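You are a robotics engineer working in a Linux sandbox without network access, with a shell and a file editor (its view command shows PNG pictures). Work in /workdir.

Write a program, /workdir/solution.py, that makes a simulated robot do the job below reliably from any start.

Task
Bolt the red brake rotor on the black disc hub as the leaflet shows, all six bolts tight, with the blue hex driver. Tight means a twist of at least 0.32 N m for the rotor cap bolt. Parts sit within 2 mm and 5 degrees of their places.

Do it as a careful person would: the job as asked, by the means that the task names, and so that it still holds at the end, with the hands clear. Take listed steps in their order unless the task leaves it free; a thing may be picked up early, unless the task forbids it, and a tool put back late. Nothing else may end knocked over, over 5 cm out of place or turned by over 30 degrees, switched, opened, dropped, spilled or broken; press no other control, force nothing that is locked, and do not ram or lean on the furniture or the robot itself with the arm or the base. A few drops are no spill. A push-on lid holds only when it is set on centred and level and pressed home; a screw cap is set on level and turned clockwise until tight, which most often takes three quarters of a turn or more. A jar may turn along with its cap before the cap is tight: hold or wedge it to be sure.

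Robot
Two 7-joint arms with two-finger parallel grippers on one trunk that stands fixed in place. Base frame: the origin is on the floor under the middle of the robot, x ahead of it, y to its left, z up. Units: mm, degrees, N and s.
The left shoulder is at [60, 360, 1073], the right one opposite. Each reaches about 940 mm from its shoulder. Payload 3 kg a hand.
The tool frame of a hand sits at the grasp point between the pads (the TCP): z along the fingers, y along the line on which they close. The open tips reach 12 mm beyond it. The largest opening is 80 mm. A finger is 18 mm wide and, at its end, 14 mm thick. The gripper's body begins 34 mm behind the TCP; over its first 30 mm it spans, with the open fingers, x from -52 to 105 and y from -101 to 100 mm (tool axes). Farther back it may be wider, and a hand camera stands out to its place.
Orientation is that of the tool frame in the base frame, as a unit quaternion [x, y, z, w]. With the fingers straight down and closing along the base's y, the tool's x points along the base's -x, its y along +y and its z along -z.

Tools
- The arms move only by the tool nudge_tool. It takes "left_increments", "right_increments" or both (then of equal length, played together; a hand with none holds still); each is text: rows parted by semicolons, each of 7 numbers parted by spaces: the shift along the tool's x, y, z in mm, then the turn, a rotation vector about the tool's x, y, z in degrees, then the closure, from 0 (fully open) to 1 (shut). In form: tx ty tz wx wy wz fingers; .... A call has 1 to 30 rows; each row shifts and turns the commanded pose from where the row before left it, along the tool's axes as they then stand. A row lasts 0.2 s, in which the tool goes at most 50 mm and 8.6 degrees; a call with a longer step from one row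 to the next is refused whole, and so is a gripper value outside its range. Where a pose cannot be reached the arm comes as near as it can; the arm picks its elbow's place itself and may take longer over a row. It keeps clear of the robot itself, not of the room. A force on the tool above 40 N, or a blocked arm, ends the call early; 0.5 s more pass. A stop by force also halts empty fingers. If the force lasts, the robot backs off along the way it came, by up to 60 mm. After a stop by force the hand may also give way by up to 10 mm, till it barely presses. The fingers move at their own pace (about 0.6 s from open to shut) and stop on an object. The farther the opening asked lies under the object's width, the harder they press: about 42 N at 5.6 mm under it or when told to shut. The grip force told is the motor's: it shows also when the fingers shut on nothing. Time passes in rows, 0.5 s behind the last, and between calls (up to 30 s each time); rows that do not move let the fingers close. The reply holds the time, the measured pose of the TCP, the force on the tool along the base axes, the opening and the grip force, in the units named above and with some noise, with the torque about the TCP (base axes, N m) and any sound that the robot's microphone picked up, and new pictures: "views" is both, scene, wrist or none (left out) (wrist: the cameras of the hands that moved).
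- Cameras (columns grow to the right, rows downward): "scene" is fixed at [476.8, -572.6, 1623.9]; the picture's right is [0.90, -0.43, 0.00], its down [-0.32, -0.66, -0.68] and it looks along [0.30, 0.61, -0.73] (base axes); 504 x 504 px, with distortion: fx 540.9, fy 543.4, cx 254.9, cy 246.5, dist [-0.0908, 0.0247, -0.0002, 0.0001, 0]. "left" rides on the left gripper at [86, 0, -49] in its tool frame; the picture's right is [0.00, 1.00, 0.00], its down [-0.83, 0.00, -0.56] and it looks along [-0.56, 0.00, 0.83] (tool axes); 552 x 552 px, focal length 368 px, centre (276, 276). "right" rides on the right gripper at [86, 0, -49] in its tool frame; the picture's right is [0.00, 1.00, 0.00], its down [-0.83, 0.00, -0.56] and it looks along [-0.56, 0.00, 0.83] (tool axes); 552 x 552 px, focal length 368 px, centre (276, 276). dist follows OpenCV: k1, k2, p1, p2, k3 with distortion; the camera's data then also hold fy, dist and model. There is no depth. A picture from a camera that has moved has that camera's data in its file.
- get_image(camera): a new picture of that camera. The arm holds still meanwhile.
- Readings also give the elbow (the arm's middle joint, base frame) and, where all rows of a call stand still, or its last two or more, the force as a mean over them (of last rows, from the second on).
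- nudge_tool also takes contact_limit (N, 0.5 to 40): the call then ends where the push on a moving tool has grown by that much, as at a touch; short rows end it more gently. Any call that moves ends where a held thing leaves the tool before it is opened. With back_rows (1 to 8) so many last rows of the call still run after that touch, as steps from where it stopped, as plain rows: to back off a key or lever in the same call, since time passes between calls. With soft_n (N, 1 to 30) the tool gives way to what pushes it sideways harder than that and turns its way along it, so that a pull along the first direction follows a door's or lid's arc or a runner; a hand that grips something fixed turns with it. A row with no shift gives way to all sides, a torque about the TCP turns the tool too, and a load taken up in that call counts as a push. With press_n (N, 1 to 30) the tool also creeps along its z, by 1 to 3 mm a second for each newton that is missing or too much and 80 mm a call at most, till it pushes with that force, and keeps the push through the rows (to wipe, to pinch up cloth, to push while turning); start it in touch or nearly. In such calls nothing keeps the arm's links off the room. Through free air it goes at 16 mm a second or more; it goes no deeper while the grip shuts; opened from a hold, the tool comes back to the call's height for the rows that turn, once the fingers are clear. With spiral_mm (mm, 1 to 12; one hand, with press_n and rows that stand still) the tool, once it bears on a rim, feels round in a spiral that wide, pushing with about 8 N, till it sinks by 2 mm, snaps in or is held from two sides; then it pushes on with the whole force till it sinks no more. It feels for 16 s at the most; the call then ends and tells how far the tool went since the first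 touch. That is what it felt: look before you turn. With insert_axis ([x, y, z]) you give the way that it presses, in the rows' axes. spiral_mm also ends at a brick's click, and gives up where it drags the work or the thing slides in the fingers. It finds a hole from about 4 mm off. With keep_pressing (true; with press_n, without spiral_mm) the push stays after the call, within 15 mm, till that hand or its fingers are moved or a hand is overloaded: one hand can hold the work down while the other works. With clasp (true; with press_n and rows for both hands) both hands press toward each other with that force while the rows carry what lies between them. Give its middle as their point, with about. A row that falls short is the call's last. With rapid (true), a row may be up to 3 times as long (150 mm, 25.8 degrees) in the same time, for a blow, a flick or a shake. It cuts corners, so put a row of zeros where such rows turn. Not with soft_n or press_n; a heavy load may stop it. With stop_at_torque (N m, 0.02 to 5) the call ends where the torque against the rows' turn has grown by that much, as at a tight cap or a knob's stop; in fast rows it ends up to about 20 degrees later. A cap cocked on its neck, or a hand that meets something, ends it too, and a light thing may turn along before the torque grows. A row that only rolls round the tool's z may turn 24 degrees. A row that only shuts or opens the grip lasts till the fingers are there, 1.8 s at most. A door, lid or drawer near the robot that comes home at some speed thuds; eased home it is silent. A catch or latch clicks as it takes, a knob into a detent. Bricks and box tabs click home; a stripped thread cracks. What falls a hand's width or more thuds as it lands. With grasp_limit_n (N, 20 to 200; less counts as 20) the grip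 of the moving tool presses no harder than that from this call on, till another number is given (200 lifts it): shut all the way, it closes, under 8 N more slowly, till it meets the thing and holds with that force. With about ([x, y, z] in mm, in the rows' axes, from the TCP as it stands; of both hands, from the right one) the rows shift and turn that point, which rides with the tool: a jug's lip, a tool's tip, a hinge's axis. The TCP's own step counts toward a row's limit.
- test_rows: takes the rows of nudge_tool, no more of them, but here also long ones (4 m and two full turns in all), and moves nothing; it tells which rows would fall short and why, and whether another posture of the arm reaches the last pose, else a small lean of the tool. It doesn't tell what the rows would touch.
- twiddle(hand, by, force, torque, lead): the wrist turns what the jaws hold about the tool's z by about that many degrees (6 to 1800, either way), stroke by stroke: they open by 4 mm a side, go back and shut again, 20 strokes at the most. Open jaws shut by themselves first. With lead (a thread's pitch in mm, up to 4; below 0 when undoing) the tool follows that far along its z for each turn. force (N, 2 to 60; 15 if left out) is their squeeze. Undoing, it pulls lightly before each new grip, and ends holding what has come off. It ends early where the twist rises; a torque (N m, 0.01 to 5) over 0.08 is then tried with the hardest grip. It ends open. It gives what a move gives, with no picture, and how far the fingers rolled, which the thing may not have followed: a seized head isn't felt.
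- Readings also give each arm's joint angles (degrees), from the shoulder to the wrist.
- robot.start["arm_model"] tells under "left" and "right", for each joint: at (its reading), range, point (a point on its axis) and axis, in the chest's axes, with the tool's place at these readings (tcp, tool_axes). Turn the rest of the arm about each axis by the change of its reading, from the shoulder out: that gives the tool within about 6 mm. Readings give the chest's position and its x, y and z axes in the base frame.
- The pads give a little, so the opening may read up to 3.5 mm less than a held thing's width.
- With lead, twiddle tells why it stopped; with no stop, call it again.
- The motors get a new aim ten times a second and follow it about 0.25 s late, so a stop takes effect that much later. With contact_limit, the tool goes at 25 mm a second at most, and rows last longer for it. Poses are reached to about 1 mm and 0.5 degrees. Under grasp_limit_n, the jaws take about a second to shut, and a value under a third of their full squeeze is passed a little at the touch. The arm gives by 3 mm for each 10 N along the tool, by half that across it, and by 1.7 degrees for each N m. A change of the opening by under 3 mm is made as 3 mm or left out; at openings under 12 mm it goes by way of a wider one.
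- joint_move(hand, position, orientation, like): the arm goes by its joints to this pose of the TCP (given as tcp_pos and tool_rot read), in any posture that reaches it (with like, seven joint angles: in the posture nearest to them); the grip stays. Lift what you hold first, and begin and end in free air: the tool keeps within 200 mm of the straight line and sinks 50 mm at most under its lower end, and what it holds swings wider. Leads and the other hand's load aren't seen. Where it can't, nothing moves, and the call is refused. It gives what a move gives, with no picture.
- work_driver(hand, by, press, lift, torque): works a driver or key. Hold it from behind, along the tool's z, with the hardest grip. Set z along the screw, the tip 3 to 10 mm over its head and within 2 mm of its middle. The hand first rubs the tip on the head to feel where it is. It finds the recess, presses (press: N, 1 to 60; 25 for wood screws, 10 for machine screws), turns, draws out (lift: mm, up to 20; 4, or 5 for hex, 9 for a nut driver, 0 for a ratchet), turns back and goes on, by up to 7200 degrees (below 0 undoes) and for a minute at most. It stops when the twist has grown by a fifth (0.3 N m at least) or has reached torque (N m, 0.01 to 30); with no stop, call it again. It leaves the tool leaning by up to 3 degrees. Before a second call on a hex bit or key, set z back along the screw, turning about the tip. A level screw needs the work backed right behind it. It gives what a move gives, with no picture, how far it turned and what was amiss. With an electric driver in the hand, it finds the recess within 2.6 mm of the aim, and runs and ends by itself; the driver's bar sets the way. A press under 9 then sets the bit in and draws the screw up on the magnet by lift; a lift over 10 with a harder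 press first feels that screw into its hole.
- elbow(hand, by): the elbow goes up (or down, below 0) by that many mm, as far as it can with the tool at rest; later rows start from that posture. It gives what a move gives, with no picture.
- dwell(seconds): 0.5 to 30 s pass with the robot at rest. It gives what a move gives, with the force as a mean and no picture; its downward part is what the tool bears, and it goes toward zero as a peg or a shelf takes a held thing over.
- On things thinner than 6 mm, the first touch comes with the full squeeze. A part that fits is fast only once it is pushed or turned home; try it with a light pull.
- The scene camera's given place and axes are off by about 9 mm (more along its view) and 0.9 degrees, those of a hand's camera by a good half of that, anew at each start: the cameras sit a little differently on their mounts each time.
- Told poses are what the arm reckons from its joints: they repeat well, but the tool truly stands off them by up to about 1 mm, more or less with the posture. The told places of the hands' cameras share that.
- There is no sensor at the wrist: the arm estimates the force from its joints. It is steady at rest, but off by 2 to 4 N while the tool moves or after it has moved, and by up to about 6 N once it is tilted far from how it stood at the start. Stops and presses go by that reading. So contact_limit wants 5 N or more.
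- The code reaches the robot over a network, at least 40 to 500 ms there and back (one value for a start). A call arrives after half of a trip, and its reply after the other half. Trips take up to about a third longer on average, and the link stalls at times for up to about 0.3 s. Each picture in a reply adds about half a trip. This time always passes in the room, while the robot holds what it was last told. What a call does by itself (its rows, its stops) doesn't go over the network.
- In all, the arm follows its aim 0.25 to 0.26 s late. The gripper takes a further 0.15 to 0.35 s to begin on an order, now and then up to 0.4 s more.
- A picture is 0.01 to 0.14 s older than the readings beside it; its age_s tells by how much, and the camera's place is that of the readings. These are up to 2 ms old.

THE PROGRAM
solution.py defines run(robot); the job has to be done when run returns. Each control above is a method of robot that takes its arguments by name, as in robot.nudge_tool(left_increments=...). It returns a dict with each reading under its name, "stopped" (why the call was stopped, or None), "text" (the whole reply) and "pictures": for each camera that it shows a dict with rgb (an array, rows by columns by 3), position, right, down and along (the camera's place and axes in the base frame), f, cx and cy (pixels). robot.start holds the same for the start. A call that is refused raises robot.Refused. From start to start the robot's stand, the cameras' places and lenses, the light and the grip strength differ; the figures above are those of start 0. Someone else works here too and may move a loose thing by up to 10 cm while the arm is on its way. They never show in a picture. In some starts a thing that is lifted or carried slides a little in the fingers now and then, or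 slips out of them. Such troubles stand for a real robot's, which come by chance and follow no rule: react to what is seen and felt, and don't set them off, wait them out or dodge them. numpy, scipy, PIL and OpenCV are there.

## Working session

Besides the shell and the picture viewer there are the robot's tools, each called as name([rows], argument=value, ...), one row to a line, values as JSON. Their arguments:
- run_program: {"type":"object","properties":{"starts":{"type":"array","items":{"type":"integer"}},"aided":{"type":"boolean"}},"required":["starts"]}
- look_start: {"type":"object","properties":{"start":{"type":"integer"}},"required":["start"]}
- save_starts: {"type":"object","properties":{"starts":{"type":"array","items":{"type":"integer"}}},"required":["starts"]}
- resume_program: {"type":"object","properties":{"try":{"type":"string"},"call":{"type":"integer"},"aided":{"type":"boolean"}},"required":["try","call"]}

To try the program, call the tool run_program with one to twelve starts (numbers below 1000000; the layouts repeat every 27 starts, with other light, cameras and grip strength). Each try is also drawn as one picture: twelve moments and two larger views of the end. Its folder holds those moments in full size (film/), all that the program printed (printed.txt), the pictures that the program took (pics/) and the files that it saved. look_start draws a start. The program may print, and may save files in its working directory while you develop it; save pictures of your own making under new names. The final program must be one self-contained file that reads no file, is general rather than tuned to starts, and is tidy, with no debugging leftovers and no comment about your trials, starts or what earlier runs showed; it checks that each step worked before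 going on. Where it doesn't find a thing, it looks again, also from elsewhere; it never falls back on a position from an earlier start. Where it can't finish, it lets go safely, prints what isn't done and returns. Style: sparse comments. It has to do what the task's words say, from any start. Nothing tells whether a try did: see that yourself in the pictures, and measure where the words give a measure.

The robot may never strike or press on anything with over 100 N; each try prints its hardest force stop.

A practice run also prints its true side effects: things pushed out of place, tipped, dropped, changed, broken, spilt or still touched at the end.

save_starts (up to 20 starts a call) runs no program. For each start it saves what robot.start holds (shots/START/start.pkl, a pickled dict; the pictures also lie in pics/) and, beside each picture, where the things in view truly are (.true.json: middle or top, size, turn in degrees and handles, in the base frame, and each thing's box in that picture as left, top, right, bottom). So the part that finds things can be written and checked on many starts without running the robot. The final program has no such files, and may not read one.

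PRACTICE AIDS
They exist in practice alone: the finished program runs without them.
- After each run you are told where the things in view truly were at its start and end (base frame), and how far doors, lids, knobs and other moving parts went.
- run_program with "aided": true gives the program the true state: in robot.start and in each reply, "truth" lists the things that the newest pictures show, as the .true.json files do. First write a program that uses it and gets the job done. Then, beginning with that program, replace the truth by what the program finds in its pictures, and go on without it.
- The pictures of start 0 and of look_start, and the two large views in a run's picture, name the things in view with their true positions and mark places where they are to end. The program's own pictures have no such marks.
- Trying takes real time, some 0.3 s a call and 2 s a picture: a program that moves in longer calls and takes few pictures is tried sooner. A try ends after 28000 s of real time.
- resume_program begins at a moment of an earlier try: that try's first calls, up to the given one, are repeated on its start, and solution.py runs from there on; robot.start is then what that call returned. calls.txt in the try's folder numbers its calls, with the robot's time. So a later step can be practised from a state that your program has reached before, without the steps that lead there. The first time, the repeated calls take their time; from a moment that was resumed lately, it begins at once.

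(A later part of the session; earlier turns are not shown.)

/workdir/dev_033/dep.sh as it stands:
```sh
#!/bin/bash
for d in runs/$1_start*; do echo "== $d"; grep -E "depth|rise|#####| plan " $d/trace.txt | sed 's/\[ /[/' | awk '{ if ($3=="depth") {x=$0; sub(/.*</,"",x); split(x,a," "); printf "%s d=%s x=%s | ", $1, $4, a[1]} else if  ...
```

```bash
cd /workdir; cat dev/e_job.py
```

```text
# ---------------------------------------------------------------- the job

SHAPES = {
    'hub': np.vstack([circle(5, vec(z=15)), circle(9.5, vec(z=10)), circle(16, vec(z=4)), circle(29, vec(z=-18))]),
    'rotor': np.vstack([circle(r, n=r) for r in (80, 65, 50, 35)]),
    'rack': box((-7, 7), np.linspace(-82, 82, 15), [2]),
    'driver': np.vstack([box(np.arange(-39, 40, 6), (-8, 8), (9.5,)), box((-16, 0, 16), (-16, 0, 16), (-74,))])}
PLATE = [((-57, 57), (-62, 62), np.inf)]
LOOKOUTS = [(vec(), -10), (vec(0, 110), -40), (vec(0, -110), 30), (vec(100), 10), (vec(-100), 0)]
DRIVING_RANGE = 754.0
RIM_GRIPS = [hand_pose(polar(71.2, a, 2), a + side) for a in range(17, 360, 60) for side in (90, -90)]
ORDER = (0, 120, 240, 180, 60, 300)
BOLT_GRIPS = ((0, 0), (8, 3.5), (15, 4))
PECKS, BESIDE = [vec(), vec(), vec(0.7), vec(-0.7)], vec(0, 7)
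STARTED, SOCKET, TIP_GAP, SAG = 10.0, 2.4, 0.8, 0.7
WOUND_BACK = 185
PATIENCE = 6


def over_head(head, yaw, pitch, offset):
    """The fingertips end just short of a bolt head's underside; the bolt lies offset toward the camera."""
    R = hand_pose(head, yaw, pitch).R
    depth = HEAD_HEIGHT - TIP_GAP - (9 - offset) * np.sin(np.radians(pitch))
    return Pose(head - UP * depth - R @ vec(offset, 0, FINGERTIP), R)


def seen(name, model, view, guesses, free=FLAT, reaches=(6, 4, 2.5, 2), least=0.45):
    """The model's pose in the picture, fitted from the first guess that leads to a good match, or else the best."""
    best, found = least, None
    for guess in guesses:
        pose = fit(model, [view], guess, free, reaches)
        score = match(model, [view], pose)
        if score >= best:
            best, found = score, pose
        if best > least + 0.12:
            break
    dbg('seen', name, found or pose, best if found else score, 'moved', (found or pose).p - guesses[0].p, 'tried', [g is guess for g in guesses].index(True))  #D
    if not found:
        raise Trouble(f'the {name} is not where it should be')
    return found


def around(pose):
    return [pose.moved(shift) for shift in sorted(box(*[range(-6, 7, 3)] * 2, [0]), key=level)]


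def slid(view, held, droops=(0,)):
    """The poses that a held thing may have come to in the fingers, the nearest first."""
    slides = sorted(box(droops, range(-24, 25, 4), (0, 4, 8, 12, -4)), key=lambda s: np.linalg.norm(s * [3, 1, 1]))
    return [view.tool @ Pose(vec(z=z), spin([x, y, 0])) @ held for x, y, z in slides]


class Job:
    def __init__(self, robot):
        self.left, self.right = Arm(robot, 'left'), Arm(robot, 'right')
        self.at, self.board, self.first_hole = {}, None, None
        self.surveyed = self.mounted = self.inspected = False
        self.slots, self.heights, self.tight = list(SLOTS), [], 0

    def next_step(self):
        due, started = 3 if self.tight < 3 else 6, len(self.heights)
        driving = self.surveyed and self.tight < due <= started
        if self.right.holds == 'driver':
            return self.tighten if driving else self.return_driver
        if not self.surveyed:
            return self.survey
        if not self.mounted:
            return self.mount_rotor if self.room_for_hub(self.at['hub'].p) > -5 else self.move_hub
        if driving:
            return self.take_driver
        if self.right.holds:
            return self.start_bolt
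        if started + len(self.slots) < 6:
            return self.check_bolt
        if started < 6:
            return self.take_bolt
        return None if self.inspected else self.inspect

    def obstacles(self, *without):
        return np.vstack([pose(SHAPES[name]) for name, pose in self.at.items() if name not in without])

    # ------------------------------------------------------------ finding

    def seek(self, name, arm, centre, find, measure):
        """Looks round centre from one side after another, until a close look bears out what was found."""
        for shift, roll in LOOKOUTS:
            guess = find([arm.look_at(centre + shift, 380, roll)], centre + shift)
            pose = guess and measure(guess)
            if pose:
                self.at[name] = pose
                dbg(name, pose)  #D
                return pose
        raise Trouble(f'the {name} was not found')

    def calibrated(self, arm, model, views, guess):
        before = arm.mount.copy()
        pose = fit(model, views, guess, reaches=(8, 5, 3, 2), calibrate=True)
        dbg('cal', arm.mount, [match(model, [v], pose) for v in views])  #D
        if match(model, views, pose) > 0.5:
            return pose
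        arm.mount[:] = before

    def locate_rotor(self, arm, centre, heights, distance, turns):
        def measure(guess):
            views = [arm.look_at(guess.p, distance, *turn) for turn in turns]
            guess = find_rotor(views[:1], guess.p, 40, guess.p[2] + np.arange(-20, 21, 10))
            return guess and self.calibrated(arm, ROTOR, views, guess)

        return self.seek('rotor', arm, centre, lambda views, at: find_rotor(views, at, 200, heights), measure)

    def locate_rack(self, centre):
        def measure(guess):
            views = [self.right.look_at(guess.p, 240, *turn) for turn in ((0, 15), (-50,), (60,))]
            return self.calibrated(self.right, RACK, views, fit(RACK, views[:1], guess, FLAT, (10, 6)))

        heights = [self.board + RACK_HEIGHT]
        return self.seek('rack', self.right, centre, lambda views, at: find_rack(views, at, 220, heights), measure)

    def locate_driver(self, centre):
        def measure(guess):
            views = [self.right.look_at(guess.p, 180, roll) for roll in (70, 10)]
            pose = fit(HANDLE, views, guess, reaches=(10, 6, 3, 2))
            dbg('handle', match(HANDLE, views, pose))  #D
            return pose if match(HANDLE, views, pose) > 0.5 else None

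        heights = [self.board - TIP[2]]
        return self.seek('driver', self.right, centre, lambda views, at: find_driver(views, at, 200, heights), measure)

    def measure_hub(self, arm, guess):
        views = [arm.look_at(guess.p, 170, roll, 8) for roll in (-30, 30)]
        pose = fit_hub(views, guess)
        dbg('hub', pose, match(HUB_HOLES, views, pose), match(HUB_BODY, views, pose))  #D
        return pose if match(HUB_HOLES, views, pose) > 0.45 else None

    def locate_hub(self, arm, centre):
        z = self.board + HUB_HEIGHT
        return self.seek('hub', arm, vec(centre[0], centre[1], z - 40),
                         lambda views, at: find_hub(views, at, 130, z), lambda guess: self.measure_hub(arm, guess))

    def locate_assembly(self):
        hub = self.at['hub']
        rotor = self.locate_rotor(self.right, hub.p, [hub.p[2] + 2], 190, ((10, 15), (-60,), (90,), (170,)))
        self.at['rotor'] = upright(rotor.p, hub.yaw + wrap(rotor.yaw - hub.yaw, 60))
        self.at['hub'] = self.at['rotor'].moved(-2 * UP)

    def hub_is_covered(self):
        return 'hub' in self.at and np.linalg.norm(self.at['rotor'].p - self.at['hub'].p) < 40

    def survey(self):
        for arm in (self.left, self.right):
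            if arm.holds != 'bolt':
                arm.let_go()
            arm.park()
        if self.mounted:
            self.locate_assembly()
        else:
            heights = np.arange(800, 881, 16) if self.board is None else self.board + np.arange(0, 140, 15)
            rotor = self.locate_rotor(self.left, vec(720, 180, 840), heights, 235, ((0, 12), (-50,), (50,)))
            self.board = self.board or rotor.p[2] - PEG_HEIGHT
            self.left.floor = self.right.floor = self.board + HUB_HEIGHT + 50
            self.left.park()
        rack = self.locate_rack(vec(700, -170, self.board))
        self.locate_driver(vec(rack.p[0] + 80, rack.p[1], self.board + 80))
        if not self.hub_is_covered():
            self.locate_hub(self.right, self.at['hub'].p if 'hub' in self.at else (rotor.p + rack.p) / 2 + vec(30))
        self.surveyed = True

    # ------------------------------------------------------------ the hub

    def room_for_plate(self, p):
        yaw = self.at['rack'].yaw
        return gap(PLATE, upright(p, yaw + wrap(self.at['hub'].yaw + 30 - yaw, 60)).inverse()(self.obstacles('hub')))

    def room_for_hub(self, p):
        """The least margin of the hub at p: to the driver's upright reach, the other things and the board's edge."""
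        rack = self.at['rack']
        return min(DRIVING_RANGE - level(p - self.right.shoulder), self.room_for_plate(p) - 5,
                   min(level(p - rack(slot)) for slot in SLOTS) - 128, level(p - self.at['driver'].p) - 125,
                   rack.inverse()(p)[0] + 42)

    def move_hub(self):
        hub = self.at['hub']
        places = [p for p in hub.p + box(np.arange(-240, 121, 3), np.arange(-150, 151, 3), [0])
                  if DRIVING_RANGE - 50 < level(p - self.right.shoulder) < DRIVING_RANGE]
        place = max(places, key=lambda p: min(self.room_for_hub(p), 10) - 0.01 * level(p - hub.p))
        dbg('place', place, self.room_for_hub(place))  #D
        if self.room_for_hub(place) < -2:
            raise Trouble('there is no room for the hub within reach')
        corners = [hub.p + (place - hub.p) * share for share in (0.5, vec(1, 0), vec(0, 1))]
        corner = max(corners, key=lambda corner: min(self.room_for_plate(p) for end in (hub.p, place)
                                                     for p in np.linspace(corner, end, 6, endpoint=False)))
        self.carry_hub(hub, [corner, place])

    def carry_hub(self, hub, stations):
        """The hub is too heavy to pinch, so it hangs by its flange on the heels of the pads."""
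        arm, others = self.right, self.obstacles('hub')

        def hook(yaw):
            R = hand_pose(hub.p, yaw, 40).R
            return Pose(hub.p + polar(-13.5, yaw, UNDER_FLANGE - 2.5) - R @ PAD_HEEL, R)

        yaw = max((arm.yaw_at(hub.p, roll) for roll in (0, -20, 20, -40, 40)),
                  key=lambda yaw: min(hand_clearance(hook(yaw), others), 15, arm.spare(hook(yaw).moved(UP * 30))))
        ahead = polar(1, yaw)
        arm.open(80)
        arm.travel(hook(yaw) @ Pose(vec(z=-45)), hold=2)
        hub = seen('hub', FLANGES, arm.look(), [hub], (0, 1), least=0.34)
        grip = hook(yaw)
        if arm.touch(grip, 3, 8):
            raise Trouble('the fingers met the hub')
        arm.settle(grip)
        try:
            arm.open(38)
            unloaded, grip = arm.force[2], grip.moved(3 * ahead)
            arm.go(grip.moved(UP * 2), grip.moved(UP * 28), mm=2, hold=3)
            dbg('borne', unloaded - arm.force[2], arm.width)  #D
            if arm.width > 40 or unloaded - arm.force[2] < 10:
                raise Trouble('the hub does not hang on the fingers')
            for station in stations:
                if arm.touch(grip.moved(station - hub.p + 25 * ahead + UP * 28), 5, 9, slack=6):
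                    raise Trouble('the hub met something')
        finally:
            self.set_hub_down(Pose([*arm.aim.p[:2], grip.p[2]], grip.R), ahead)
        self.at['hub'] = hub.moved(stations[-1] - hub.p)

    def set_hub_down(self, grip, ahead):
        """The hub hangs aslant and lands on its far edge; the hand comes back with it as it rights itself."""
        arm = self.right
        free = grip.moved(-28 * ahead - UP)
        if arm.pose.p[2] > grip.p[2] + 8:
            arm.go(grip.moved(UP * 22), grip.moved(UP * 8 - 24 * ahead), mm=1.5)
        arm.settle(free)
        for _ in range(3):
            if arm.pose.p[2] > free.p[2] + 1.5:
                arm.correct()
                arm.go(free, hold=2)
        arm.open(80)
        if arm.touch(free @ Pose(vec(z=-45)), 4, 7):
            raise Trouble('the fingers do not come free of the hub')

    # ------------------------------------------------------------ the rotor

    def take_rotor(self, seat):
        """Takes the rotor by its brake track, between two spokes; gives its pose in the hand."""
        arm, rotor, others = self.left, self.at['rotor'], self.obstacles('rotor')

        def merit(grip):
            tools = [rotor @ grip, seat @ grip, Pose([*rotor(grip.p)[:2], arm.floor], rotor.R @ grip.R)]
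            if not all(map(arm.reaches, tools)):
                return -np.inf
            return min(min(hand_clearance(t, others) for t in tools), 20) - 0.02 * level(tools[0].p - arm.shoulder)

        grip = max(RIM_GRIPS, key=merit)
        dbg('grip', grip, merit(grip))  #D
        arm.open(28)
        arm.travel((rotor @ grip).moved(UP * 30), hold=2)
        rotor = seen('rotor', ROTOR, arm.look(), around(rotor))
        if arm.touch(rotor @ grip, 4, 8):
            raise Trouble('the fingers met the rotor')
        arm.shut('rotor')
        arm.go(arm.aim.moved(UP * 20), mm=4)
        return grip.inverse()

    def mount_rotor(self):
        arm, hub = self.left, self.at['hub']
        self.right.park()
        if not self.hub_is_covered():
            hub = self.at['hub'] = self.measure_hub(arm, hub) or self.locate_hub(arm, hub.p)
        if self.room_for_hub(hub.p) < -8:
            raise Trouble('the hub stands badly for the work')
        yaw = self.at['rotor'].yaw
        seat = upright(hub.p + 2 * UP, yaw + wrap(hub.yaw - yaw, 60))
        held = self.take_rotor(seat)
        arm.travel((seat @ held.inverse()).moved(UP * 30), mm=25, degrees=5, hold=2)
        for height in (6, 4.5):
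            view = arm.look()
            held = view.tool.inverse() @ seen('rotor', ROTOR, view, slid(view, held, (0, -5, 5)), FREE)
            arm.go((seat @ held.inverse()).moved(UP * height), mm=3, hold=2, contact_limit=7)
        arm.touch((seat @ held.inverse()).moved(-UP * 4), 0.6, 6)
        rest = arm.pose(held.p)[2] - seat.p[2]
        dbg('set', rest, arm.pose @ held)  #D
        if not -2.4 < rest < 3.5:
            raise Trouble('the rotor does not come to rest on the hub')
        arm.open(27)
        arm.go(arm.aim.moved(UP * 25), mm=5)
        views = [arm.look_at(hub.p, 190, roll, 5) for roll in (-30, 30)]
        rotor, cap = fit(ROTOR, views, seat, FREE), fit(CAP, views, hub, (0, 1))
        dbg('mounted', rotor, match(ROTOR, views, rotor), cap, match(CAP, views, cap), hub)  #D
        if match(ROTOR, views, rotor) < 0.45 or np.linalg.norm(rotor.p - cap.p - 2 * UP) > 1.2 or rotor.tilt > 1.5:
            raise Trouble('the rotor is not seated')
        self.at['rotor'], self.mounted = rotor, True
        self.first_hole = min(HOLES, key=lambda a: abs(wrap(hub.yaw + a - self.at['rack'].yaw + 90)))
        arm.park()
        self.locate_assembly()

    # ------------------------------------------------------------ the bolts

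    def hole(self, number, height=0.0):
        """A point over one of the holes, that high above the rotor."""
        return self.at['rotor'](polar(HOLE_RADIUS, self.first_hole + ORDER[number], height))

    def see_rotor(self, view):
        self.at['rotor'] = seen('rotor', ROTOR, view, [self.at['rotor']], LEVEL, least=0.4)

    def see_rack(self, view):
        model = RACK + [head_at(slot + UP * HEAD_HEIGHT) for slot in self.slots]
        self.at['rack'] = seen('rack', model, view, around(self.at['rack']), least=0.4)

    def plan_bolt(self, head, neighbours):
        """How to take this bolt and how to hold it over its hole, clear of everything else."""
        arm, others, hole = self.right, self.obstacles(), self.hole(len(self.heights), STARTED)
        inward = bearing(self.at['rotor'].p - hole)
        for pitch, offset in BOLT_GRIPS:
            turns = (180, 170, 190) + (0, 10, -10) * (pitch == 0)
            places = {over_head(hole, inward + turn, pitch, offset): abs(wrap(turn, 180)) for turn in turns}
            picks = [over_head(head, self.at['rack'].yaw + yaw, pitch, offset) for yaw in range(0, 360, 10)
                     if abs(wrap(yaw - 90, 180)) > 15]
            rooms = {p: min(hand_clearance(p.moved(UP * z), others) for z in (0, 15)) for p in picks
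                     if arm.reaches(p) and finger_clearance(p, 13.5, neighbours) > 1.9}
            plans = {(pick, place): min(room, 22) - abs(arm.split(pick) - arm.split(place))[6] / 40 - skew / 3
                     for pick, room in rooms.items() if room > 8 for place, skew in places.items() if arm.reaches(place)}
            if plans:
                dbg('plan', pitch, offset, max(rooms.values()), *max(plans, key=plans.get))  #D
                return max(plans, key=plans.get)
        raise Trouble('there is no room for the hand at the rack')

    def take_bolt(self):
        arm, rack = self.right, self.at['rack']
        slot, *others = sorted(self.slots, key=lambda slot: -level(rack(slot) - self.at['hub'].p))
        head = rack(slot) + UP * HEAD_HEIGHT
        neighbours = np.reshape([rack(circle(4, other + UP * 3)) for other in others], (-1, 3))
        pick, self.place = self.plan_bolt(head, neighbours)
        arm.open(13.5)
        arm.travel(pick.moved(UP * 16), hold=2)
        view = arm.look()
        self.see_rack(view)
        bolt = seen('bolt', HEAD, view, [Pose(self.at['rack'](slot) + UP * HEAD_HEIGHT)], (0, 1), (4, 2))
        pick = pick.moved(bolt.p - head)
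        arm.go(pick.moved(UP * 3), mm=4)
        if not arm.touch(pick.moved(-UP * 4.5), 0.7) or abs(arm.pose.p[2] - pick.p[2] + TIP_GAP) > 2:
            raise Trouble('the rack was not felt where it was seen')
        dbg('felt', arm.pose.p - pick.p)  #D
        bolt.p[2] += arm.pose.p[2] - pick.p[2] + TIP_GAP
        arm.go(Pose([*arm.aim.p[:2], arm.pose.p[2] + TIP_GAP], arm.aim.R))
        arm.shut('bolt')
        self.bolt = Pose(arm.pose.inverse()(bolt.p - UP * SAG) * [1, 0, 1], self.place.R.T)
        arm.go(arm.aim.moved(UP * 13), mm=3)
        self.taken, self.slots = slot, others

    def lower_bolt(self, R, mouth, see, depth):
        """Feels the held bolt into the hole at mouth() and lets go of it there; tells whether it went in."""
        arm = self.right

        def tip_at(point):
            return Pose(mouth()(point) + UP * BOLT_LENGTH - R @ self.bolt.p, R)

        arm.travel(tip_at(UP * 5), mm=30, hold=2)
        flat = tip_at(vec()).p[2]
        for attempt, miss in enumerate(PECKS):
            if attempt:
                # The camera can't tell a bolt that has slid down from one that is off sideways, so its height is felt.
                arm.go(tip_at(UP * 6), tip_at(BESIDE + UP * 6), mm=3)
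                if not arm.touch(tip_at(BESIDE - UP * 6), 0.6):
                    break
                flat = arm.pose.p[2]
                dbg('flat', tip_at(vec()).p[2] - flat, arm.width)  #D
                arm.go(tip_at(BESIDE + UP * 12), tip_at(UP * 12), tip_at(UP * 6), mm=4, hold=2)
            view = arm.look()
            see(view)
            self.see_bolt(view, mouth().p[2] + view.tool.p[2] - flat if attempt else None)
            arm.settle(tip_at(miss + UP * 3))
            arm.touch(tip_at(miss - UP * (depth + 3)), 0.6)
            dbg('depth', flat - arm.pose.p[2], arm.pose.p - tip_at(miss).p, self.bolt)  #D
            if flat - arm.pose.p[2] > depth - 1.5:
                arm.open(13.5)
                arm.go(arm.pose.moved(UP * 22), mm=4)
                return True
        arm.go(arm.pose.moved(UP * 8), mm=3)
        return False

    def see_bolt(self, view, tip_height):
        bolt = view.tool @ self.bolt
        if tip_height:
            bolt.p[2] = tip_height + BOLT_LENGTH
        view.hide(bolt(cylinder(3.5, -HEAD_HEIGHT, 0)))
        shanks = [bolt.moved(polar(x, view.tool.yaw)) for x in (0, -2, 2, -4)]
        self.bolt = view.tool.inverse() @ seen('bolt', SHANK, view, shanks, (0, 1), (5, 3, 2), 0.2)

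    def start_bolt(self):
        def mouth():
            hole = self.hole(len(self.heights))
            return upright(hole, bearing(hole - self.at['rotor'].p))

        if not self.lower_bolt(self.place.R, mouth, self.see_rotor, 3):
            self.return_bolt()
            raise Trouble('the bolt does not enter its hole')

    def return_bolt(self):
        if self.lower_bolt(self.right.source.R, lambda: self.at['rack'] @ Pose(self.taken), self.see_rack, 6):
            self.slots.append(self.taken)

    def check_bolt(self):
        arm, number = self.right, len(self.heights)
        above = Pose(self.hole(number, STARTED + 22) - self.place.R @ self.bolt.p, self.place.R)
        (arm.go if level(arm.aim.p - above.p) < 5 else arm.travel)(above, hold=2)
        view = arm.look()
        self.see_rotor(view)
        head = self.hole(number, STARTED)
        if level(seen('bolt', HEAD, view, [Pose(head)], (0, 1), (4, 2)).p - head) > 1.5:
            raise Trouble('the bolt does not stand in its hole')
        self.heights.append(STARTED)

    # ------------------------------------------------------------ the driver

    def see_driver(self, view):
        """Finds the driver in the hand: its handle, its tip, and from both its lean."""
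        for _ in range(3):
            handle = seen('driver', HANDLE, view, slid(view, self.handle), (0, 1, 2))
            tips = [fit(SHAFT, [view], handle @ Pose(TIP + vec(x)), (0, 1), (4, 2)) for x in (0, shaft_end(view, handle))]
            poses = [handle.moved(0, np.degrees(np.cross(unit(tip.p - handle.p), handle.R[:, 2]))) for tip in tips]
            kept, swung = (match(HANDLE, [view], fit(HANDLE, [view], pose, (0, 1, 2))) for pose in poses)
            self.handle = view.tool.inverse() @ poses[int(swung > kept + 0.06)]
        self.tip = self.handle(TIP)
        dbg('driver', self.handle, self.tip)  #D

    def take_driver(self):
        arm, driver, others = self.right, self.at['driver'], self.obstacles('driver')
        grips = [arm.leaned(hand_pose(driver.p, driver.yaw + turn), driver(TIP)) for turn in (0, 180)]
        grip = max(filter(arm.can_roll, grips), key=lambda g: min(hand_clearance(g, others), 20) + arm.split(g)[6] / 200)
        arm.open(40)
        arm.travel(arm.leaned(grip.moved(UP * 40), grip.p), hold=2)
        self.at['driver'] = seen('driver', HANDLE, arm.look(), around(driver))
        grip = self.at['driver'] @ driver.inverse() @ grip
        if arm.touch(grip, 5, 8):
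            raise Trouble('the fingers met the driver')
        arm.shut('driver')
        self.handle, tip = Pose(vec(), DOWN), self.at['driver'](TIP)
        self.tip, self.block = self.handle(TIP), upright(tip + UP * BLOCK_HEIGHT, self.at['rack'].yaw)
        arm.go(*(arm.leaned(grip.moved(UP * z), tip + UP * z) for z in (20, 40, 64)), mm=6, hold=2)
        self.see_driver(arm.look())

    def over_screw(self, point):
        """The hand, wound back for a stroke, with the tip at this point."""
        arm = self.right
        R = hand_pose(point, arm.yaw_at(point, WOUND_BACK)).R
        return arm.leaned(Pose(point - R @ self.tip + UP * 4, R), point).moved(-UP * 4)

    def torque_up(self, slack_width):
        """Turns on in small steps until the handle prises the fingers apart or the twist is high."""
        arm = self.right
        rest = arm.twist
        for _ in range(10):
            if not arm.can_roll(arm.aim @ Pose(vec(), rot('z', 3.5))):
                break
            arm.roll(3.5, self.tip, 4, after=3)
            if arm.width > slack_width + 0.25 or arm.twist - rest > 0.75:
                return True
        return False

    def draw_bit(self, unwind):
        """A bit under twist sticks in its socket: unwind it first, and pull no harder than a touch."""
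        arm = self.right
        for turn in (unwind, 4, -8, 12):
            arm.roll(-turn, self.tip, 6, after=1)
            if not arm.touch(arm.pose.moved(UP * 8), 2, 7):
                return
        raise Trouble('the bit sticks in the bolt')

    def tighten(self):
        arm, number, sunk = self.right, self.tight, False
        arm.travel(self.over_screw(self.hole(number, self.heights[number] + 16)), mm=30)
        arm.go(self.over_screw(self.hole(number, self.heights[number] + 3)), mm=4, hold=2, contact_limit=8)
        for _ in range(16):
            before = self.heights[number]
            if not sunk:
                view = arm.look()
                self.see_rotor(view)
                self.see_driver(view)
                if self.handle.p[2] > 5 or self.handle.tilt > 2.5:
                    raise Trouble('the driver has slid in the fingers')
                slack_width = arm.width
            goal = self.over_screw(self.hole(number, before + 2.5))
            arm.aim.p[2] = arm.pose.p[2]
            arm.settle(goal)
            angle, step, torque = (300, 20, 0.6) if before > HEAD_HEIGHT + 1.5 else (240, 9, 0.35)
            stopped = arm.roll(angle, self.tip, step, before=[0] * 3, press_n=6, stop_at_torque=torque)
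            height = arm.pose(self.tip)[2] + SOCKET - self.hole(number)[2]
            dbg('stroke', before, height, stopped)  #D
            if stopped and abs(height - HEAD_HEIGHT) < 2.3 and self.torque_up(slack_width):
                self.tight, self.heights[number] = number + 1, HEAD_HEIGHT
                return self.draw_bit(11)
            sunk = 0.15 < before - height < 3.2
            if sunk:
                self.heights[number] = height
            if stopped:
                self.draw_bit(4)
            arm.roll(arm.split(arm.aim)[6] - arm.split(goal)[6], self.tip, 24, before=[0 if stopped else -10.5, 0])
        raise Trouble('the driver does not take the bolt')

    def return_driver(self):
        arm = self.right
        R = upright(vec(), arm.split(arm.source)[6]).R

        def at(depth):
            tip = self.block.p - UP * depth
            return arm.leaned(Pose(tip, R) @ Pose(-TIP) @ self.handle.inverse(), tip)

        arm.travel(at(-26), mm=30, hold=2)
        view = arm.look()
        self.see_driver(view)
        mouth = seen('block', BLOCK, view, around(self.block))
        for miss in [vec(), *circle(1.2, n=4)]:
            self.block = mouth.moved(miss)
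            arm.settle(at(-3))
            if not arm.touch(at(6), 1):
                break
            arm.go(at(-3))
        else:
            raise Trouble('the driver does not enter its block')
        arm.go(at(20), at(BLOCK_HEIGHT - 3), mm=4, contact_limit=8)
        arm.touch(at(BLOCK_HEIGHT + 3), 1)
        dbg('stowed', arm.pose(self.tip) - self.block.p)  #D
        arm.open(40)
        arm.go(arm.leaned(arm.aim.moved(UP * 35), arm.aim.p), mm=8)

    # ------------------------------------------------------------ the end

    def inspect(self):
        views = [self.right.look_at(self.at['rotor'].p, 150, roll) for roll in (-30, 60, 150)]
        self.at['rotor'] = fit(ROTOR, views, self.at['rotor'])
        for number in range(6):
            heads = [fit(HEAD, views, Pose(self.hole(number, z)), (0, 1, 2), (4, 2)) for z in (HEAD_HEIGHT, STARTED)]
            head = max(heads, key=lambda head: match(HEAD, views, head))
            self.heights[number] = head.p[2] - self.hole(number)[2]
            dbg('head', number, head.p - self.hole(number), match(HEAD, views, head))  #D
            if match(HEAD, views, head) < 0.3 or self.heights[number] > HEAD_HEIGHT + 1.2:
                self.tight = min(self.tight, number)
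        if self.tight < 6:
            raise Trouble('a bolt is not down on the rotor')
        self.inspected = True

    def finish(self):
        left, right = self.left, self.right
        put_back = {'bolt': [self.return_bolt], 'driver': [self.return_driver]}.get(right.holds, [])
        for action in (left.let_go, left.park, *put_back, right.let_go, right.park):
            try:
                action()
            except (Trouble, right.robot.Refused) as trouble:
                print(f'{action.__name__}: {trouble}')
        if self.inspected:
            print('Done: the rotor is on the hub and its six bolts are tight.')
        elif self.mounted:
            print(f'Not done: {len(self.heights)} of the 6 bolts are in and {self.tight} are tight.')
        else:
            print('Not done: the rotor is not on the hub and no bolt is in.')


def run(robot):
    job, troubles = Job(robot), 0
    while troubles < PATIENCE and (step := job.next_step()):
        try:
            step()
            mark(job, step.__name__)  #D
        except (Trouble, robot.Refused) as trouble:
            print(f'{step.__name__}: {trouble}')
            troubles += 1
            job.surveyed = False
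            for arm in (job.left, job.right):
                arm.aim = arm.pose
            failed(job, trouble)  #D
    job.finish()
```

```bash
cd /workdir; cat dev/z_debug.py dev/stop3.py dev/drop1.py dev/off.py dev/dep.sh resume.sh; ls runs | tail -60
```

```text
# ---------------------------------------------------------------- development only
import pickle, sys, time, traceback
np.set_printoptions(suppress=True, precision=2, linewidth=220)
LOG, STATE = [], {'calls': 0, 'time': 0.0, 'seen': set(), 'out': open('trace.txt', 'w')}
Pose.__repr__ = lambda s: '<%.2f %.2f %.2f y%.2f t%.2f>' % (*s.p, s.yaw, s.tilt)


def dbg(*items):
    def show(v):
        return '%.2f' % v if isinstance(v, float) else '[%s]' % ' '.join(map(show, v)) if isinstance(v, (list, tuple)) else str(v)
    print('%4d %6.1f' % (STATE['calls'], STATE['time']), *map(show, items), file=STATE['out'], flush=True)


class Spy:
    def __init__(self, robot):
        self.robot, self.start, self.Refused = robot, robot.start, robot.Refused

    def __getattr__(self, name):
        def call(**kw):
            reply = getattr(self.robot, name)(**kw)
            STATE['calls'] += 1
            STATE['time'] = reply.get('time', STATE['time'])
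            STATE['reply'] = reply
            if name == 'get_image':
                STATE['picture'] = reply['pictures'][kw['camera']]
                STATE['truth'] = reply.get('truth', [])
            return reply
        return call


_send, _look = Arm.send, Arm.look


def send(self, rows, **options):
    try:
        return _send(self, rows, **options)
    finally:
        r, s = STATE['reply'], self.side
        dbg('   ', s[0], sys._getframe(1).f_code.co_name, len(rows), self.pose, 'e', self.pose.p - self.aim.p, 'f', r[s + '_ft_force'], 'tw', float(self.twist), 'w', self.width, 'g', r[s + '_grasp_force'],
            (r['stopped'] or '')[:100], 'OUT OF REACH' * ('out of reach' in r['text']), *[l for l in r['text'].split('\n') if 'sound' in l or 'first touch' in l])


def look(self):
    aim = self.aim
    view = _look(self)
    dbg('    look', len(LOG), 'e', view.tool.p - aim.p, Rotation.from_matrix(view.tool.R @ aim.R.T).as_rotvec(degrees=True), 'bias', self.bias)
    LOG.append(dict(side=self.side, mount=self.mount.copy(), width=self.width, truth=STATE['truth'], where=sys._getframe(1).f_code.co_name))
    pickle.dump(dict(LOG[-1], picture=STATE['picture']), open('v%03d.pkl' % (len(LOG) - 1), 'wb'))
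    for t in STATE['truth']:
        key = str((t['name'], t['centre'], t['yaw'], t['tilt']))
        if key not in STATE['seen'] and any(w in t['name'] for w in ('brake rotor', 'hub', 'hex', 'bolt')) and t['centre'][2] != 825:
            STATE['seen'].add(key)
            dbg('        TRUE', t['name'], t['centre'], t['yaw'], t['tilt'], t['foot_top_z'])
    return view


Arm.send, Arm.look = send, look


def failed(job, trouble):
    dbg('##### TROUBLE', trouble)
    print('at call', STATE['calls'], STATE['time'])
    mark(job, 'trouble')
    for camera in ('scene', 'right'):
        for t in job.right.robot.get_image(camera=camera).get('truth', []):
            dbg('        NOW', t['name'], t['centre'], t['yaw'], t['tilt'], t['foot_top_z']) if any(w in t['name'] for w in ('red brake', 'hub', 'hex', 'bolt')) and t['centre'][2] != 825 else 0


def mark(job, name):
    dbg('=====', name)
    def plain(v):
        return ('Pose', v.p, v.R) if isinstance(v, Pose) else {k: plain(x) for k, x in v.items()} if isinstance(v, dict) else v
    state = {k: plain(v) for k, v in vars(job).items() if not isinstance(v, Arm)}
    for arm in (job.left, job.right):
        state[arm.side] = {k: plain(v) for k, v in vars(arm).items() if k != 'robot'}
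    pickle.dump((STATE['calls'], state), open('state_%04d_%s.pkl' % (STATE['calls'], name), 'wb'))


def restored(robot, state):
    def rich(v):
        return Pose(*v[1:]) if isinstance(v, tuple) and v and isinstance(v[0], str) and v[0] == 'Pose' else {k: rich(x) for k, x in v.items()} if isinstance(v, dict) else v
    STATE['calls'], state = state
    job = _Job.__new__(_Job)
    for side in ('left', 'right'):
        arm = Arm.__new__(Arm)
        vars(arm).update(rich(state.pop(side)), robot=robot)
        setattr(job, side, arm)
    vars(job).update(rich(state))
    return job


_run, _Job = run, Job


def run(robot):
    _run(Spy(robot))


_next = _Job.next_step
def next_step(self):
    s = _next(self)
    return None if s and s.__name__ == 'take_driver' else s
_Job.next_step = next_step
PATIENCE = 2


import random
def drop_run(robot):
    job = Job(robot); arm = job.right
    while not job.mounted:
        s = job.next_step(); s(); mark(job, s.__name__)
    def sweep():
        mid = (job.at['rack'].p + job.at['hub'].p) / 2; mid[2] = job.board
        for shift, roll in ((vec(), -20), (vec(), 50), (vec(30, 90), 110), (vec(30, 90), -10), (vec(0, -110), 10), (vec(60, 0), 170)):
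            arm.look_at(mid + shift, 300, roll)
    for k in range(6):
        job.take_bolt()
        mark(job, 'take_bolt')
        goal = Pose(job.hole(k) + UP * 18 - job.place.R @ job.bolt.p, job.place.R)
        rows, send, aim = [], arm.send, arm.aim
        arm.send = lambda r, **o: rows.extend(r)
        arm.travel(goal, mm=30)
        del arm.send
        at = random.randrange(0, len(rows))
        arm.holds, arm.closure = None, 1 - 13.5 / 80
        rows = rows[:at + 3]
        text = '; '.join(' '.join(f'{v:.4f}' for v in (*row, 1.0 if i < at - 1 else 1 - 20 / 80)) for i, row in enumerate(rows))
        arm.read(robot.nudge_tool(right_increments=text)); arm.aim = arm.pose
        dbg('dropped', at, len(rows), arm.pose)
        if k in (2, 5):
            arm.open(80); sweep()
            mark(job, 'swept')
    found = {str(t['centre']): t for l in LOG[-6:] for t in l['truth'] if 'bolt' in t['name']}
    for t in found.values():
        dbg('LIES', t['centre'], t['yaw'], t['tilt'], 'r', level(t['centre'] - job.at['hub'].p), 'rack', job.at['rack'].inverse()(t['centre']))
        if t['centre'][2] > 700:
            out = bearing(t['centre'] - job.at['hub'].p)
            for turn in (-25, 25):
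                roll = wrap(out + 180 + turn - bearing(t['centre'] - arm.shoulder) - 45) + 45
                try:
                    arm.look_at(np.array(t['centre'], float), 220, float(np.clip(roll, -100, 190)))
                except Trouble as e:
                    dbg('no look', e)
    mark(job, 'end')
    arm.park()
_run = drop_run
import glob, pickle, sys, re
exec(''.join(open(f'/workdir/dev/{n}.py').read() for n in ('a_head', 'b_vis', 'c_parts', 'd_arm', 'e_job')))
np.set_printoptions(suppress=True, precision=2, linewidth=220)
Pose.__repr__ = lambda s: '<%.2f %.2f %.2f y%.2f t%.2f>' % (*s.p, s.yaw, s.tilt)
def looks(pattern, where=None):
    for f in sorted(glob.glob(f'/workdir/runs/{pattern}/v*.pkl')):
        d = pickle.load(open(f, 'rb'))
        if where is None or d['where'] == where:
            v = View(d['picture'], d['mount'], d['width']); v.file, v.truth, v.side = f, d['truth'], d['side']
            yield v
def after(v, word):
    n = int(v.file[-7:-4]); lines = open(v.file[:-8] + 'trace.txt').read().split('\n')
    i = next(k for k, l in enumerate(lines) if f' look {n} ' in l)
    for l in lines[i + 1:]:
        if ' look ' in l: return
        if l[12:].startswith(word): return l[12:]
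def pose_of(text):
    x, y, z, yaw = map(float, re.search(r'<(\S+) (\S+) (\S+) y(\S+) ', text).groups())
    return upright(vec(x, y, z), yaw)
def draw(v, parts, scale=3, crop=None):
    im = cv2.resize(v.rgb.astype(np.uint8), None, fx=scale, fy=scale, interpolation=cv2.INTER_CUBIC)
    for model, pose in parts:
        e = find_edges(v, model, pose, 2)
        for uv in v.project(pose(e[:, :3])):
            cv2.circle(im, tuple(np.round((uv + .5) * scale - .5).astype(int)), 1, (0, 255, 0), -1)
    if crop is not None:
        c = (v.project(crop[0]) * scale).astype(int); h = crop[1] * scale
        im = cv2.copyMakeBorder(im, h, h, h, h, cv2.BORDER_CONSTANT)[max(c[1], 0):max(c[1], 0) + 2 * h, max(c[0], 0):max(c[0], 0) + 2 * h]
    return im
def sheet(ims, cols=4, name='/workdir/v/a.png'):
    h, w = max(i.shape[0] for i in ims), max(i.shape[1] for i in ims)
    out = np.zeros((h * -(-len(ims) // cols), w * cols, 3), np.uint8)
    for k, i in enumerate(ims):
        out[k // cols * h:k // cols * h + i.shape[0], k % cols * w:k % cols * w + i.shape[1]] = i
    cv2.imwrite(name, out[..., ::-1])
#!/bin/bash
for d in runs/$1_start*; do echo -n "== $d"; grep -E "depth|flat|#####| plan " $d/trace.txt | sed 's/\[ */[/' | awk '{ if ($3=="depth") {x=$0; sub(/.*</,"",x); split(x,a," "); printf "%s d=%s e=%s %s x=%s y=%s | ", $1, $4, $5, $6, a[1], a[2]} else if ($3=="flat") printf "f=%s w=%s ", $4, $5; else if ($3=="plan") printf "\n  [%s %s] ", $4,$5; else printf "\n%s\n", substr($0,1,100) }'; echo; done
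#!/bin/bash
# resume.sh STATE_FILE [python lines file]: builds a solution that goes on from that state
cd /workdir
python3 - "$1" <<'PY' > /tmp/resume.py
import sys, base64
print("import base64\n_state = pickle.loads(base64.b64decode(%r))\nJob = lambda robot: restored(robot, _state)" % base64.b64encode(open(sys.argv[1], 'rb').read()))
PY
./build.sh /tmp/resume.py $2
025_start110
025_start111
025_start2
026_start104
027_start104
028_start104
029_start104
030_start104
031_start104
032_start104
032_start112
032_start113
032_start114
032_start115
032_start116
032_start117
032_start118
032_start119
032_start120
032_start121
032_start122
033_start123
033_start124
033_start125
033_start126
033_start127
033_start128
033_start129
033_start130
033_start131
033_start132
033_start133
033_start134
034_start121
034_start123
034_start127
034_start129
034_start132
034_start133
035_start120
035_start121
035_start123
035_start126
035_start127
035_start129
035_start132
035_start133
036_start123
036_start127
036_start129
036_start132
036_start133
037_start140
037_start141
037_start142
037_start143
037_start144
037_start145
037_start146
037_start147
```

View /workdir/start0/pics/000_scene.png

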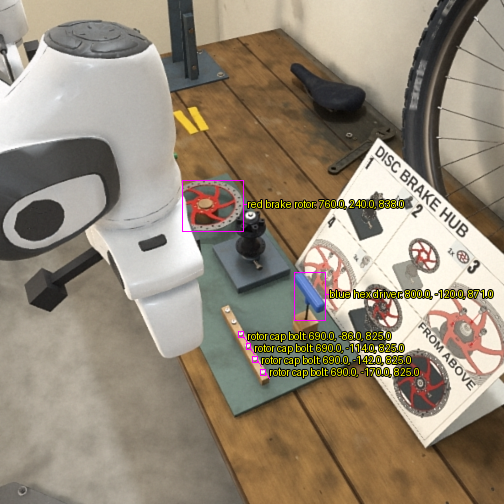

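```bash
cd /workdir; ls v | head -50; python3 -c "
import cv2,numpy as np
im=cv2.imread('shots/0/pics/000_scene.png') if __import__('os').path.exists('shots/0/pics/000_scene.png') else None
print(None if im is None else im.shape)
"; ls shots/0 shots/0/pics; sed -n '/^  4[5-9] /,/^  6[2-4] /p' runs/037_start143/trace.txt | cut -c1-220
```

```text
a.png
b.png
scenes0.png
scenes1.png
scenes2.png
(504, 504, 3)
shots/0:
pics
start.pkl

shots/0/pics:
000_left.json
000_left.png
000_left.true.json
000_right.json
000_right.png
000_right.true.json
000_scene.json
000_scene.png
000_scene.true.json
  45   80.0     r go 23 <686.23 32.61 898.56 y-150.75 t40.11> e [ 3.22  1.17 -5.09] f [2.90 -0.90 -15.90] tw -0.15 w 38.10 g 0.10  
  46   81.7     r go 5 <681.43 30.41 894.86 y-150.55 t40.35> e [1.9  0.93 0.21] f [1.00 -2.60 1.00] tw -0.16 w 37.70 g 0.00  
  47   83.0     r go 3 <679.63 30.01 893.66 y-150.56 t40.25> e [ 0.1   0.53 -0.99] f [1.30 -3.70 1.20] tw -0.11 w 37.70 g 0.10  
  48   84.3     r go 3 <679.63 30.01 894.86 y-151.09 t39.96> e [0.1  0.53 0.21] f [1.70 -3.00 -0.20] tw -0.09 w 37.70 g 0.10  
  49   85.8     r go 1 <679.63 30.01 894.76 y-151.09 t39.96> e [0.05 0.27 0.01] f [1.80 -3.00 -0.20] tw -0.06 w 79.60 g 0.20  
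  50   88.8     r go 12 <654.13 15.11 929.26 y-150.36 t39.87> e [-0.21 -0.15  0.14] f [1.00 -0.80 0.90] tw -0.03 w 79.60 g 0.00  
  50   88.8 ===== move_hub
  51   92.0     r go 13 <400.83 -399.49 1151.56 y-179.77 t0.16> e [0.83 0.51 1.56] f [1.00 -1.50 -0.70] tw -0.00 w 79.60 g 0.00  
  52   95.3     l go 13 <671.91 36.71 1018.18 y-177.13 t7.92> e [-0.54 -0.09 -0.46] f [0.00 0.10 -0.80] tw -0.04 w 79.90 g 0.00  
  53   95.3     look 15 e [ 2.47  2.24 -0.69] [-0.12  0.04 -0.11] bias [ 4.71 -0.03 -7.23]
  53   95.3         TRUE black disc hub [698.00 40.00 877.00] -90.00 0 [809.00 945.00]
  54   98.2     l go 10 <683.11 57.07 1019.37 y123.12 t7.96> e [0.61 0.45 0.72] f [-0.60 0.00 -0.40] tw -0.12 w 79.90 g 0.00  
  55   98.2     look 16 e [-0.99 -3.78  0.8 ] [-0.04  0.06  0.01] bias [ 3.91 -2.14 -7.19]
  55   98.2 hub <697.71 39.24 926.22 y-28.53 t0.00> 0.31 0.49
  56  100.8     l go 8 <573.01 74.76 1152.31 y162.86 t0.36> e [ 0.46 -0.32  0.47] f [0.80 -1.40 -0.70] tw -0.08 w 79.90 g 0.10  
  57  100.8     look 17 e [ 1.47  1.17 -0.07] [ 0.17 -0.1  -0.15] bias [ 4.41 -1.4  -7.46]
  58  102.9     l go 6 <671.91 42.70 1015.44 y-176.44 t7.92> e [-0.54  0.07 -0.49] f [-1.20 0.10 0.50] tw -0.02 w 79.90 g 0.10  
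  59  102.9     look 18 e [ 1.12  2.55 -0.21] [-0.05  0.01  0.08] bias [ 5.25 -0.16 -7.32]
  60  105.8     l go 10 <682.85 62.74 1016.08 y123.54 t7.75> e [0.49 0.21 0.15] f [0.40 -0.50 1.10] tw -0.12 w 79.90 g 0.10  
  61  105.8     look 19 e [-1.42 -4.14  0.5 ] [0.   0.12 0.15] bias [ 4.29 -2.34 -7.14]
  61  105.8 hub <697.95 39.44 926.34 y-28.64 t0.00> 0.46 0.49
  61  105.8 hub <697.95 39.44 926.34 y-28.64 t0.00>
  61  105.8 grip <-68.09 -20.82 2.00 y107.00 t0.00> 7.86
  62  107.5     l go 1 <681.89 60.56 1016.46 y123.69 t7.85> e [0.24 0.11 0.27] f [0.40 -0.50 1.20] tw -0.12 w 28.60 g 0.00  
```

```bash
cd /workdir; sed -n '1,45p' runs/037_start143/trace.txt | cut -c1-200; echo; sed -n '/^  6[2-4] /,$p' runs/037_start143/trace.txt | cut -c1-200 | head -30
```

```text
   1    1.9     l go 1 <550.30 241.10 1176.20 y180.00 t0.00> e [0.  0.1 0. ] f [0.00 0.00 -0.10] tw 0.00 w 79.90 g 0.00  
   2    4.3     l go 5 <400.20 399.60 1150.10 y180.00 t0.00> e [ 0.2 -0.4  0.1] f [0.70 -1.40 1.30] tw -0.11 w 79.90 g 0.00  
   3    5.1     r go 1 <520.90 -268.90 1103.80 y179.89 t0.26> e [ 0.  -0.1  0. ] f [1.00 -1.00 2.10] tw -0.04 w 79.90 g 0.00  
   4    7.5     r go 5 <401.00 -399.40 1150.60 y-179.89 t0.11> e [1.  0.6 0.6] f [0.70 -2.60 -1.00] tw -0.09 w 79.90 g 0.10  
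   5   10.8     l go 9 <592.20 192.20 1105.10 y174.84 t0.16> e [-0.74  0.54 -0.29] f [-0.20 -1.70 0.70] tw -0.11 w 79.90 g 0.00  
   6   10.8     look 0 e [ 4.39  0.41 -8.11] [-0.22  0.03  0.14] bias [ 2.57 -0.06 -3.91]
   6   10.8         TRUE red brake rotor [710.00 190.00 838.00] -70.00 0 [837.00 839.00]
   6   10.8         TRUE black disc hub [735.00 20.00 877.00] -90.00 0 [809.00 945.00]
   6   10.8         TRUE blue hex driver [750.00 -170.00 871.00] -90.00 0 [809.00 933.00]
   7   13.0     l go 6 <644.07 208.94 965.09 y165.43 t12.04> e [-0.5   0.09  0.39] f [-1.40 -0.70 -1.00] tw -0.08 w 79.90 g 0.10  
   8   13.0     look 1 e [ 3.5  -0.4  -2.46] [-0.14 -0.15  0.  ] bias [ 4.57 -0.31 -5.33]
   9   16.1     l go 11 <679.87 163.39 977.27 y-144.47 t0.41> e [-0.12  0.16 -0.2 ] f [0.00 -1.90 1.90] tw -0.10 w 79.90 g 0.00  
  10   16.1     look 2 e [-0.67  4.45 -2.58] [ 0.3  -0.19  0.06] bias [ 4.29  1.83 -6.52]
  10   16.1         TRUE slotted brake rotor [1075.00 75.00 801.00] -80.00 0 [800.00 802.00]
  11   20.4     l go 17 <697.79 232.23 977.68 y115.58 t0.11> e [0.14 0.64 0.21] f [0.00 -1.10 -0.10] tw -0.06 w 79.90 g 0.00  
  12   20.4     look 3 e [-2.03 -5.42 -0.97] [-0.03  0.08  0.18] bias [ 3.21 -1.19 -7.12]
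  12   20.4 cal [ -6.43  -3.53 -17.81   0.25   1.03  -1.17] [0.79 0.98 0.97]
  12   20.4 rotor <709.94 190.39 835.46 y-8.36 t0.00>
  13   23.5     l go 9 <401.21 400.51 1150.18 y180.00 t0.23> e [1.21 0.51 0.18] f [-0.60 -1.30 -0.30] tw -0.02 w 79.90 g 0.10  
  14   26.8     r go 9 <573.80 -184.70 1070.50 y-173.58 t0.16> e [ 0.56 -0.17 -0.35] f [1.80 -1.70 -0.30] tw -0.07 w 79.90 g 0.00  
  15   26.8     look 4 e [-0.13 -0.59  0.1 ] [-0.13 -0.18 -0.07] bias [-0.35 -0.21  0.22]
  16   29.1     r go 6 <554.55 -181.01 955.42 y-160.00 t15.04> e [-0.61  0.19  0.12] f [0.50 -1.60 1.80] tw -0.07 w 79.90 g 0.10  
  17   29.1     look 5 e [-0.68  0.17 -0.26] [-0.15 -0.06  0.14] bias [-0.38 -0.22  0.03]
  18   32.1     r go 11 <593.42 -127.52 973.13 y149.87 t0.16> e [-0.29 -0.07  0.08] f [1.40 -0.80 0.70] tw -0.03 w 79.90 g 0.00  
  19   32.1     look 6 e [-0.52 -0.27  0.32] [-0.    0.03  0.06] bias [-0.49 -0.32  0.15]
  20   36.6     r go 18 <627.11 -200.52 972.65 y-100.14 t0.11> e [-0.29 -0.38 -0.4 ] f [0.90 -1.40 1.10] tw 0.01 w 79.90 g 0.10  
  21   36.6     look 7 e [-0.48 -0.38 -0.56] [-0.12  0.09  0.1 ] bias [-0.59 -0.32  0.07]
  21   36.6 cal [ 2.83 -2.94 -6.79 -0.23  0.45 -0.1 ] [0.90 1.00 1.00]
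  21   36.6 rack <638.48 -150.43 826.65 y-0.08 t0.00>
  22   40.2     r go 13 <592.21 -167.92 1150.87 y-172.09 t0.26> e [ 0.18 -0.48  0.03] f [1.00 -1.40 0.00] tw -0.06 w 79.90 g 0.10  
  23   40.2     look 8 e [ 0.31 -0.54  0.05] [ 0.   -0.2   0.31] bias [-0.53 -0.34  0.09]
  24   43.5     r go 12 <753.37 -185.84 1018.39 y-94.78 t0.11> e [ 0.14 -0.29 -0.74] f [2.40 0.20 1.90] tw -0.11 w 79.90 g 0.10  
  25   43.5     look 9 e [ 0.01 -0.58 -1.  ] [ 0.07 -0.13 -0.03] bias [-0.59 -0.49 -0.04]
  25   43.5         TRUE wavy brake rotor [1134.00 -251.00 1172.00] -88.00 75 [1094.00 1250.00]
  26   46.4     r go 10 <740.81 -176.69 1019.16 y-154.71 t0.23> e [0.05 0.22 0.03] f [0.30 -0.30 1.30] tw -0.15 w 79.90 g 0.00  
  27   46.4     look 10 e [0.05 0.39 0.19] [-0.19  0.12  0.1 ] bias [-0.59 -0.4   0.04]
  27   46.4 handle 0.99
  27   46.4 driver <748.48 -169.68 921.90 y89.93 t0.00>
  28   48.9     r go 8 <585.91 -24.50 1152.34 y-159.72 t0.36> e [1.18 0.28 0.49] f [1.40 0.40 1.20] tw -0.13 w 79.90 g 0.20  
  29   48.9     look 11 e [0.87 0.08 0.56] [-0.04  0.27 -0.17] bias [-0.75 -0.5   0.07]
  30   51.2     r go 7 <709.65 19.80 1016.37 y179.42 t8.02> e [-0.34 -0.38  0.43] f [1.20 -3.20 0.30] tw 0.00 w 79.90 g 0.10  
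  31   51.2     look 12 e [-0.09 -0.37  0.49] [-0.06 -0.05 -0.01] bias [-0.63 -0.5   0.1 ]
  32   54.0     r go 10 <721.67 0.70 1016.70 y-120.40 t8.06> e [ 0.75 -0.13  0.76] f [0.10 -1.70 0.70] tw -0.02 w 79.90 g 0.00  
  33   54.0     look 13 e [ 1.04 -0.01  0.64] [-0.   -0.05  0.12] bias [-0.48 -0.44  0.04]
  33   54.0 hub <733.64 20.00 929.17 y-29.97 t0.00> 0.98 0.64

  62  107.5     l go 1 <681.89 60.56 1016.46 y123.69 t7.85> e [0.24 0.11 0.27] f [0.40 -0.50 1.20] tw -0.12 w 28.60 g 0.00  
  63  110.0     l go 9 <639.19 179.76 867.26 y98.51 t0.23> e [-0.35  0.06 -0.2 ] f [0.90 -1.70 0.70] tw -0.14 w 28.60 g 0.10  
  64  110.0     look 20 e [-4.02 -2.05 -0.62] [ 0.09  0.12 -0.06] bias [ 2.46 -3.4  -7.35]
  64  110.0 seen rotor <707.59 194.26 835.46 y-8.57 t0.00> 0.69 moved [-2.35  3.87  0.  ] tried 1
  65  112.6     l go 8 <636.86 183.80 838.35 y98.51 t0.23> e [-0.29 -0.01  0.89] f [0.30 0.00 0.50] tw -0.18 w 28.60 g 0.30  
  66  113.8     l go 1 <636.86 183.50 837.55 y98.51 t0.16> e [-0.29 -0.31  0.09] f [0.20 -0.30 1.20] tw -0.16 w 0.00 g 19.00  
  67  114.6     l go 1 <636.86 183.50 837.55 y98.51 t0.16> e [-0.29 -0.31  0.09] f [0.00 -0.30 1.20] tw -0.16 w 0.00 g 19.60  
```

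save_starts(starts=[140,141,142,143,144,145,146,147,120,121,122,123,124,125,126,127,128,129,130,131])

```text
shots/140: start.pkl, pics/000_scene.true.json, pics/000_right.true.json, pics/000_left.true.json
shots/141: start.pkl, pics/000_scene.true.json, pics/000_right.true.json, pics/000_left.true.json
shots/142: start.pkl, pics/000_scene.true.json, pics/000_right.true.json, pics/000_left.true.json
shots/143: start.pkl, pics/000_scene.true.json, pics/000_right.true.json, pics/000_left.true.json
shots/144: start.pkl, pics/000_scene.true.json, pics/000_right.true.json, pics/000_left.true.json
shots/145: start.pkl, pics/000_scene.true.json, pics/000_right.true.json, pics/000_left.true.json
shots/146: start.pkl, pics/000_scene.true.json, pics/000_right.true.json, pics/000_left.true.json
shots/147: start.pkl, pics/000_scene.true.json, pics/000_right.true.json, pics/000_left.true.json
shots/120: start.pkl, pics/000_scene.true.json, pics/000_right.true.json, pics/000_left.true.json
shots/121: start.pkl, pics/000_scene.true.json, pics/000_right.true.json, pics/000_left.true.json
shots/122: start.pkl, pics/000_scene.true.json, pics/000_right.true.json, pics/000_left.true.json
shots/123: start.pkl, pics/000_scene.true.json, pics/000_right.true.json, pics/000_left.true.json
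shots/124: start.pkl, pics/000_scene.true.json, pics/000_right.true.json, pics/000_left.true.json
shots/125: start.pkl, pics/000_scene.true.json, pics/000_right.true.json, pics/000_left.true.json
shots/126: start.pkl, pics/000_scene.true.json, pics/000_right.true.json, pics/000_left.true.json
shots/127: start.pkl, pics/000_scene.true.json, pics/000_right.true.json, pics/000_left.true.json
shots/128: start.pkl, pics/000_scene.true.json, pics/000_right.true.json, pics/000_left.true.json
shots/129: start.pkl, pics/000_scene.true.json, pics/000_right.true.json, pics/000_left.true.json
shots/130: start.pkl, pics/000_scene.true.json, pics/000_right.true.json, pics/000_left.true.json
shots/131: start.pkl, pics/000_scene.true.json, pics/000_right.true.json, pics/000_left.true.json
```

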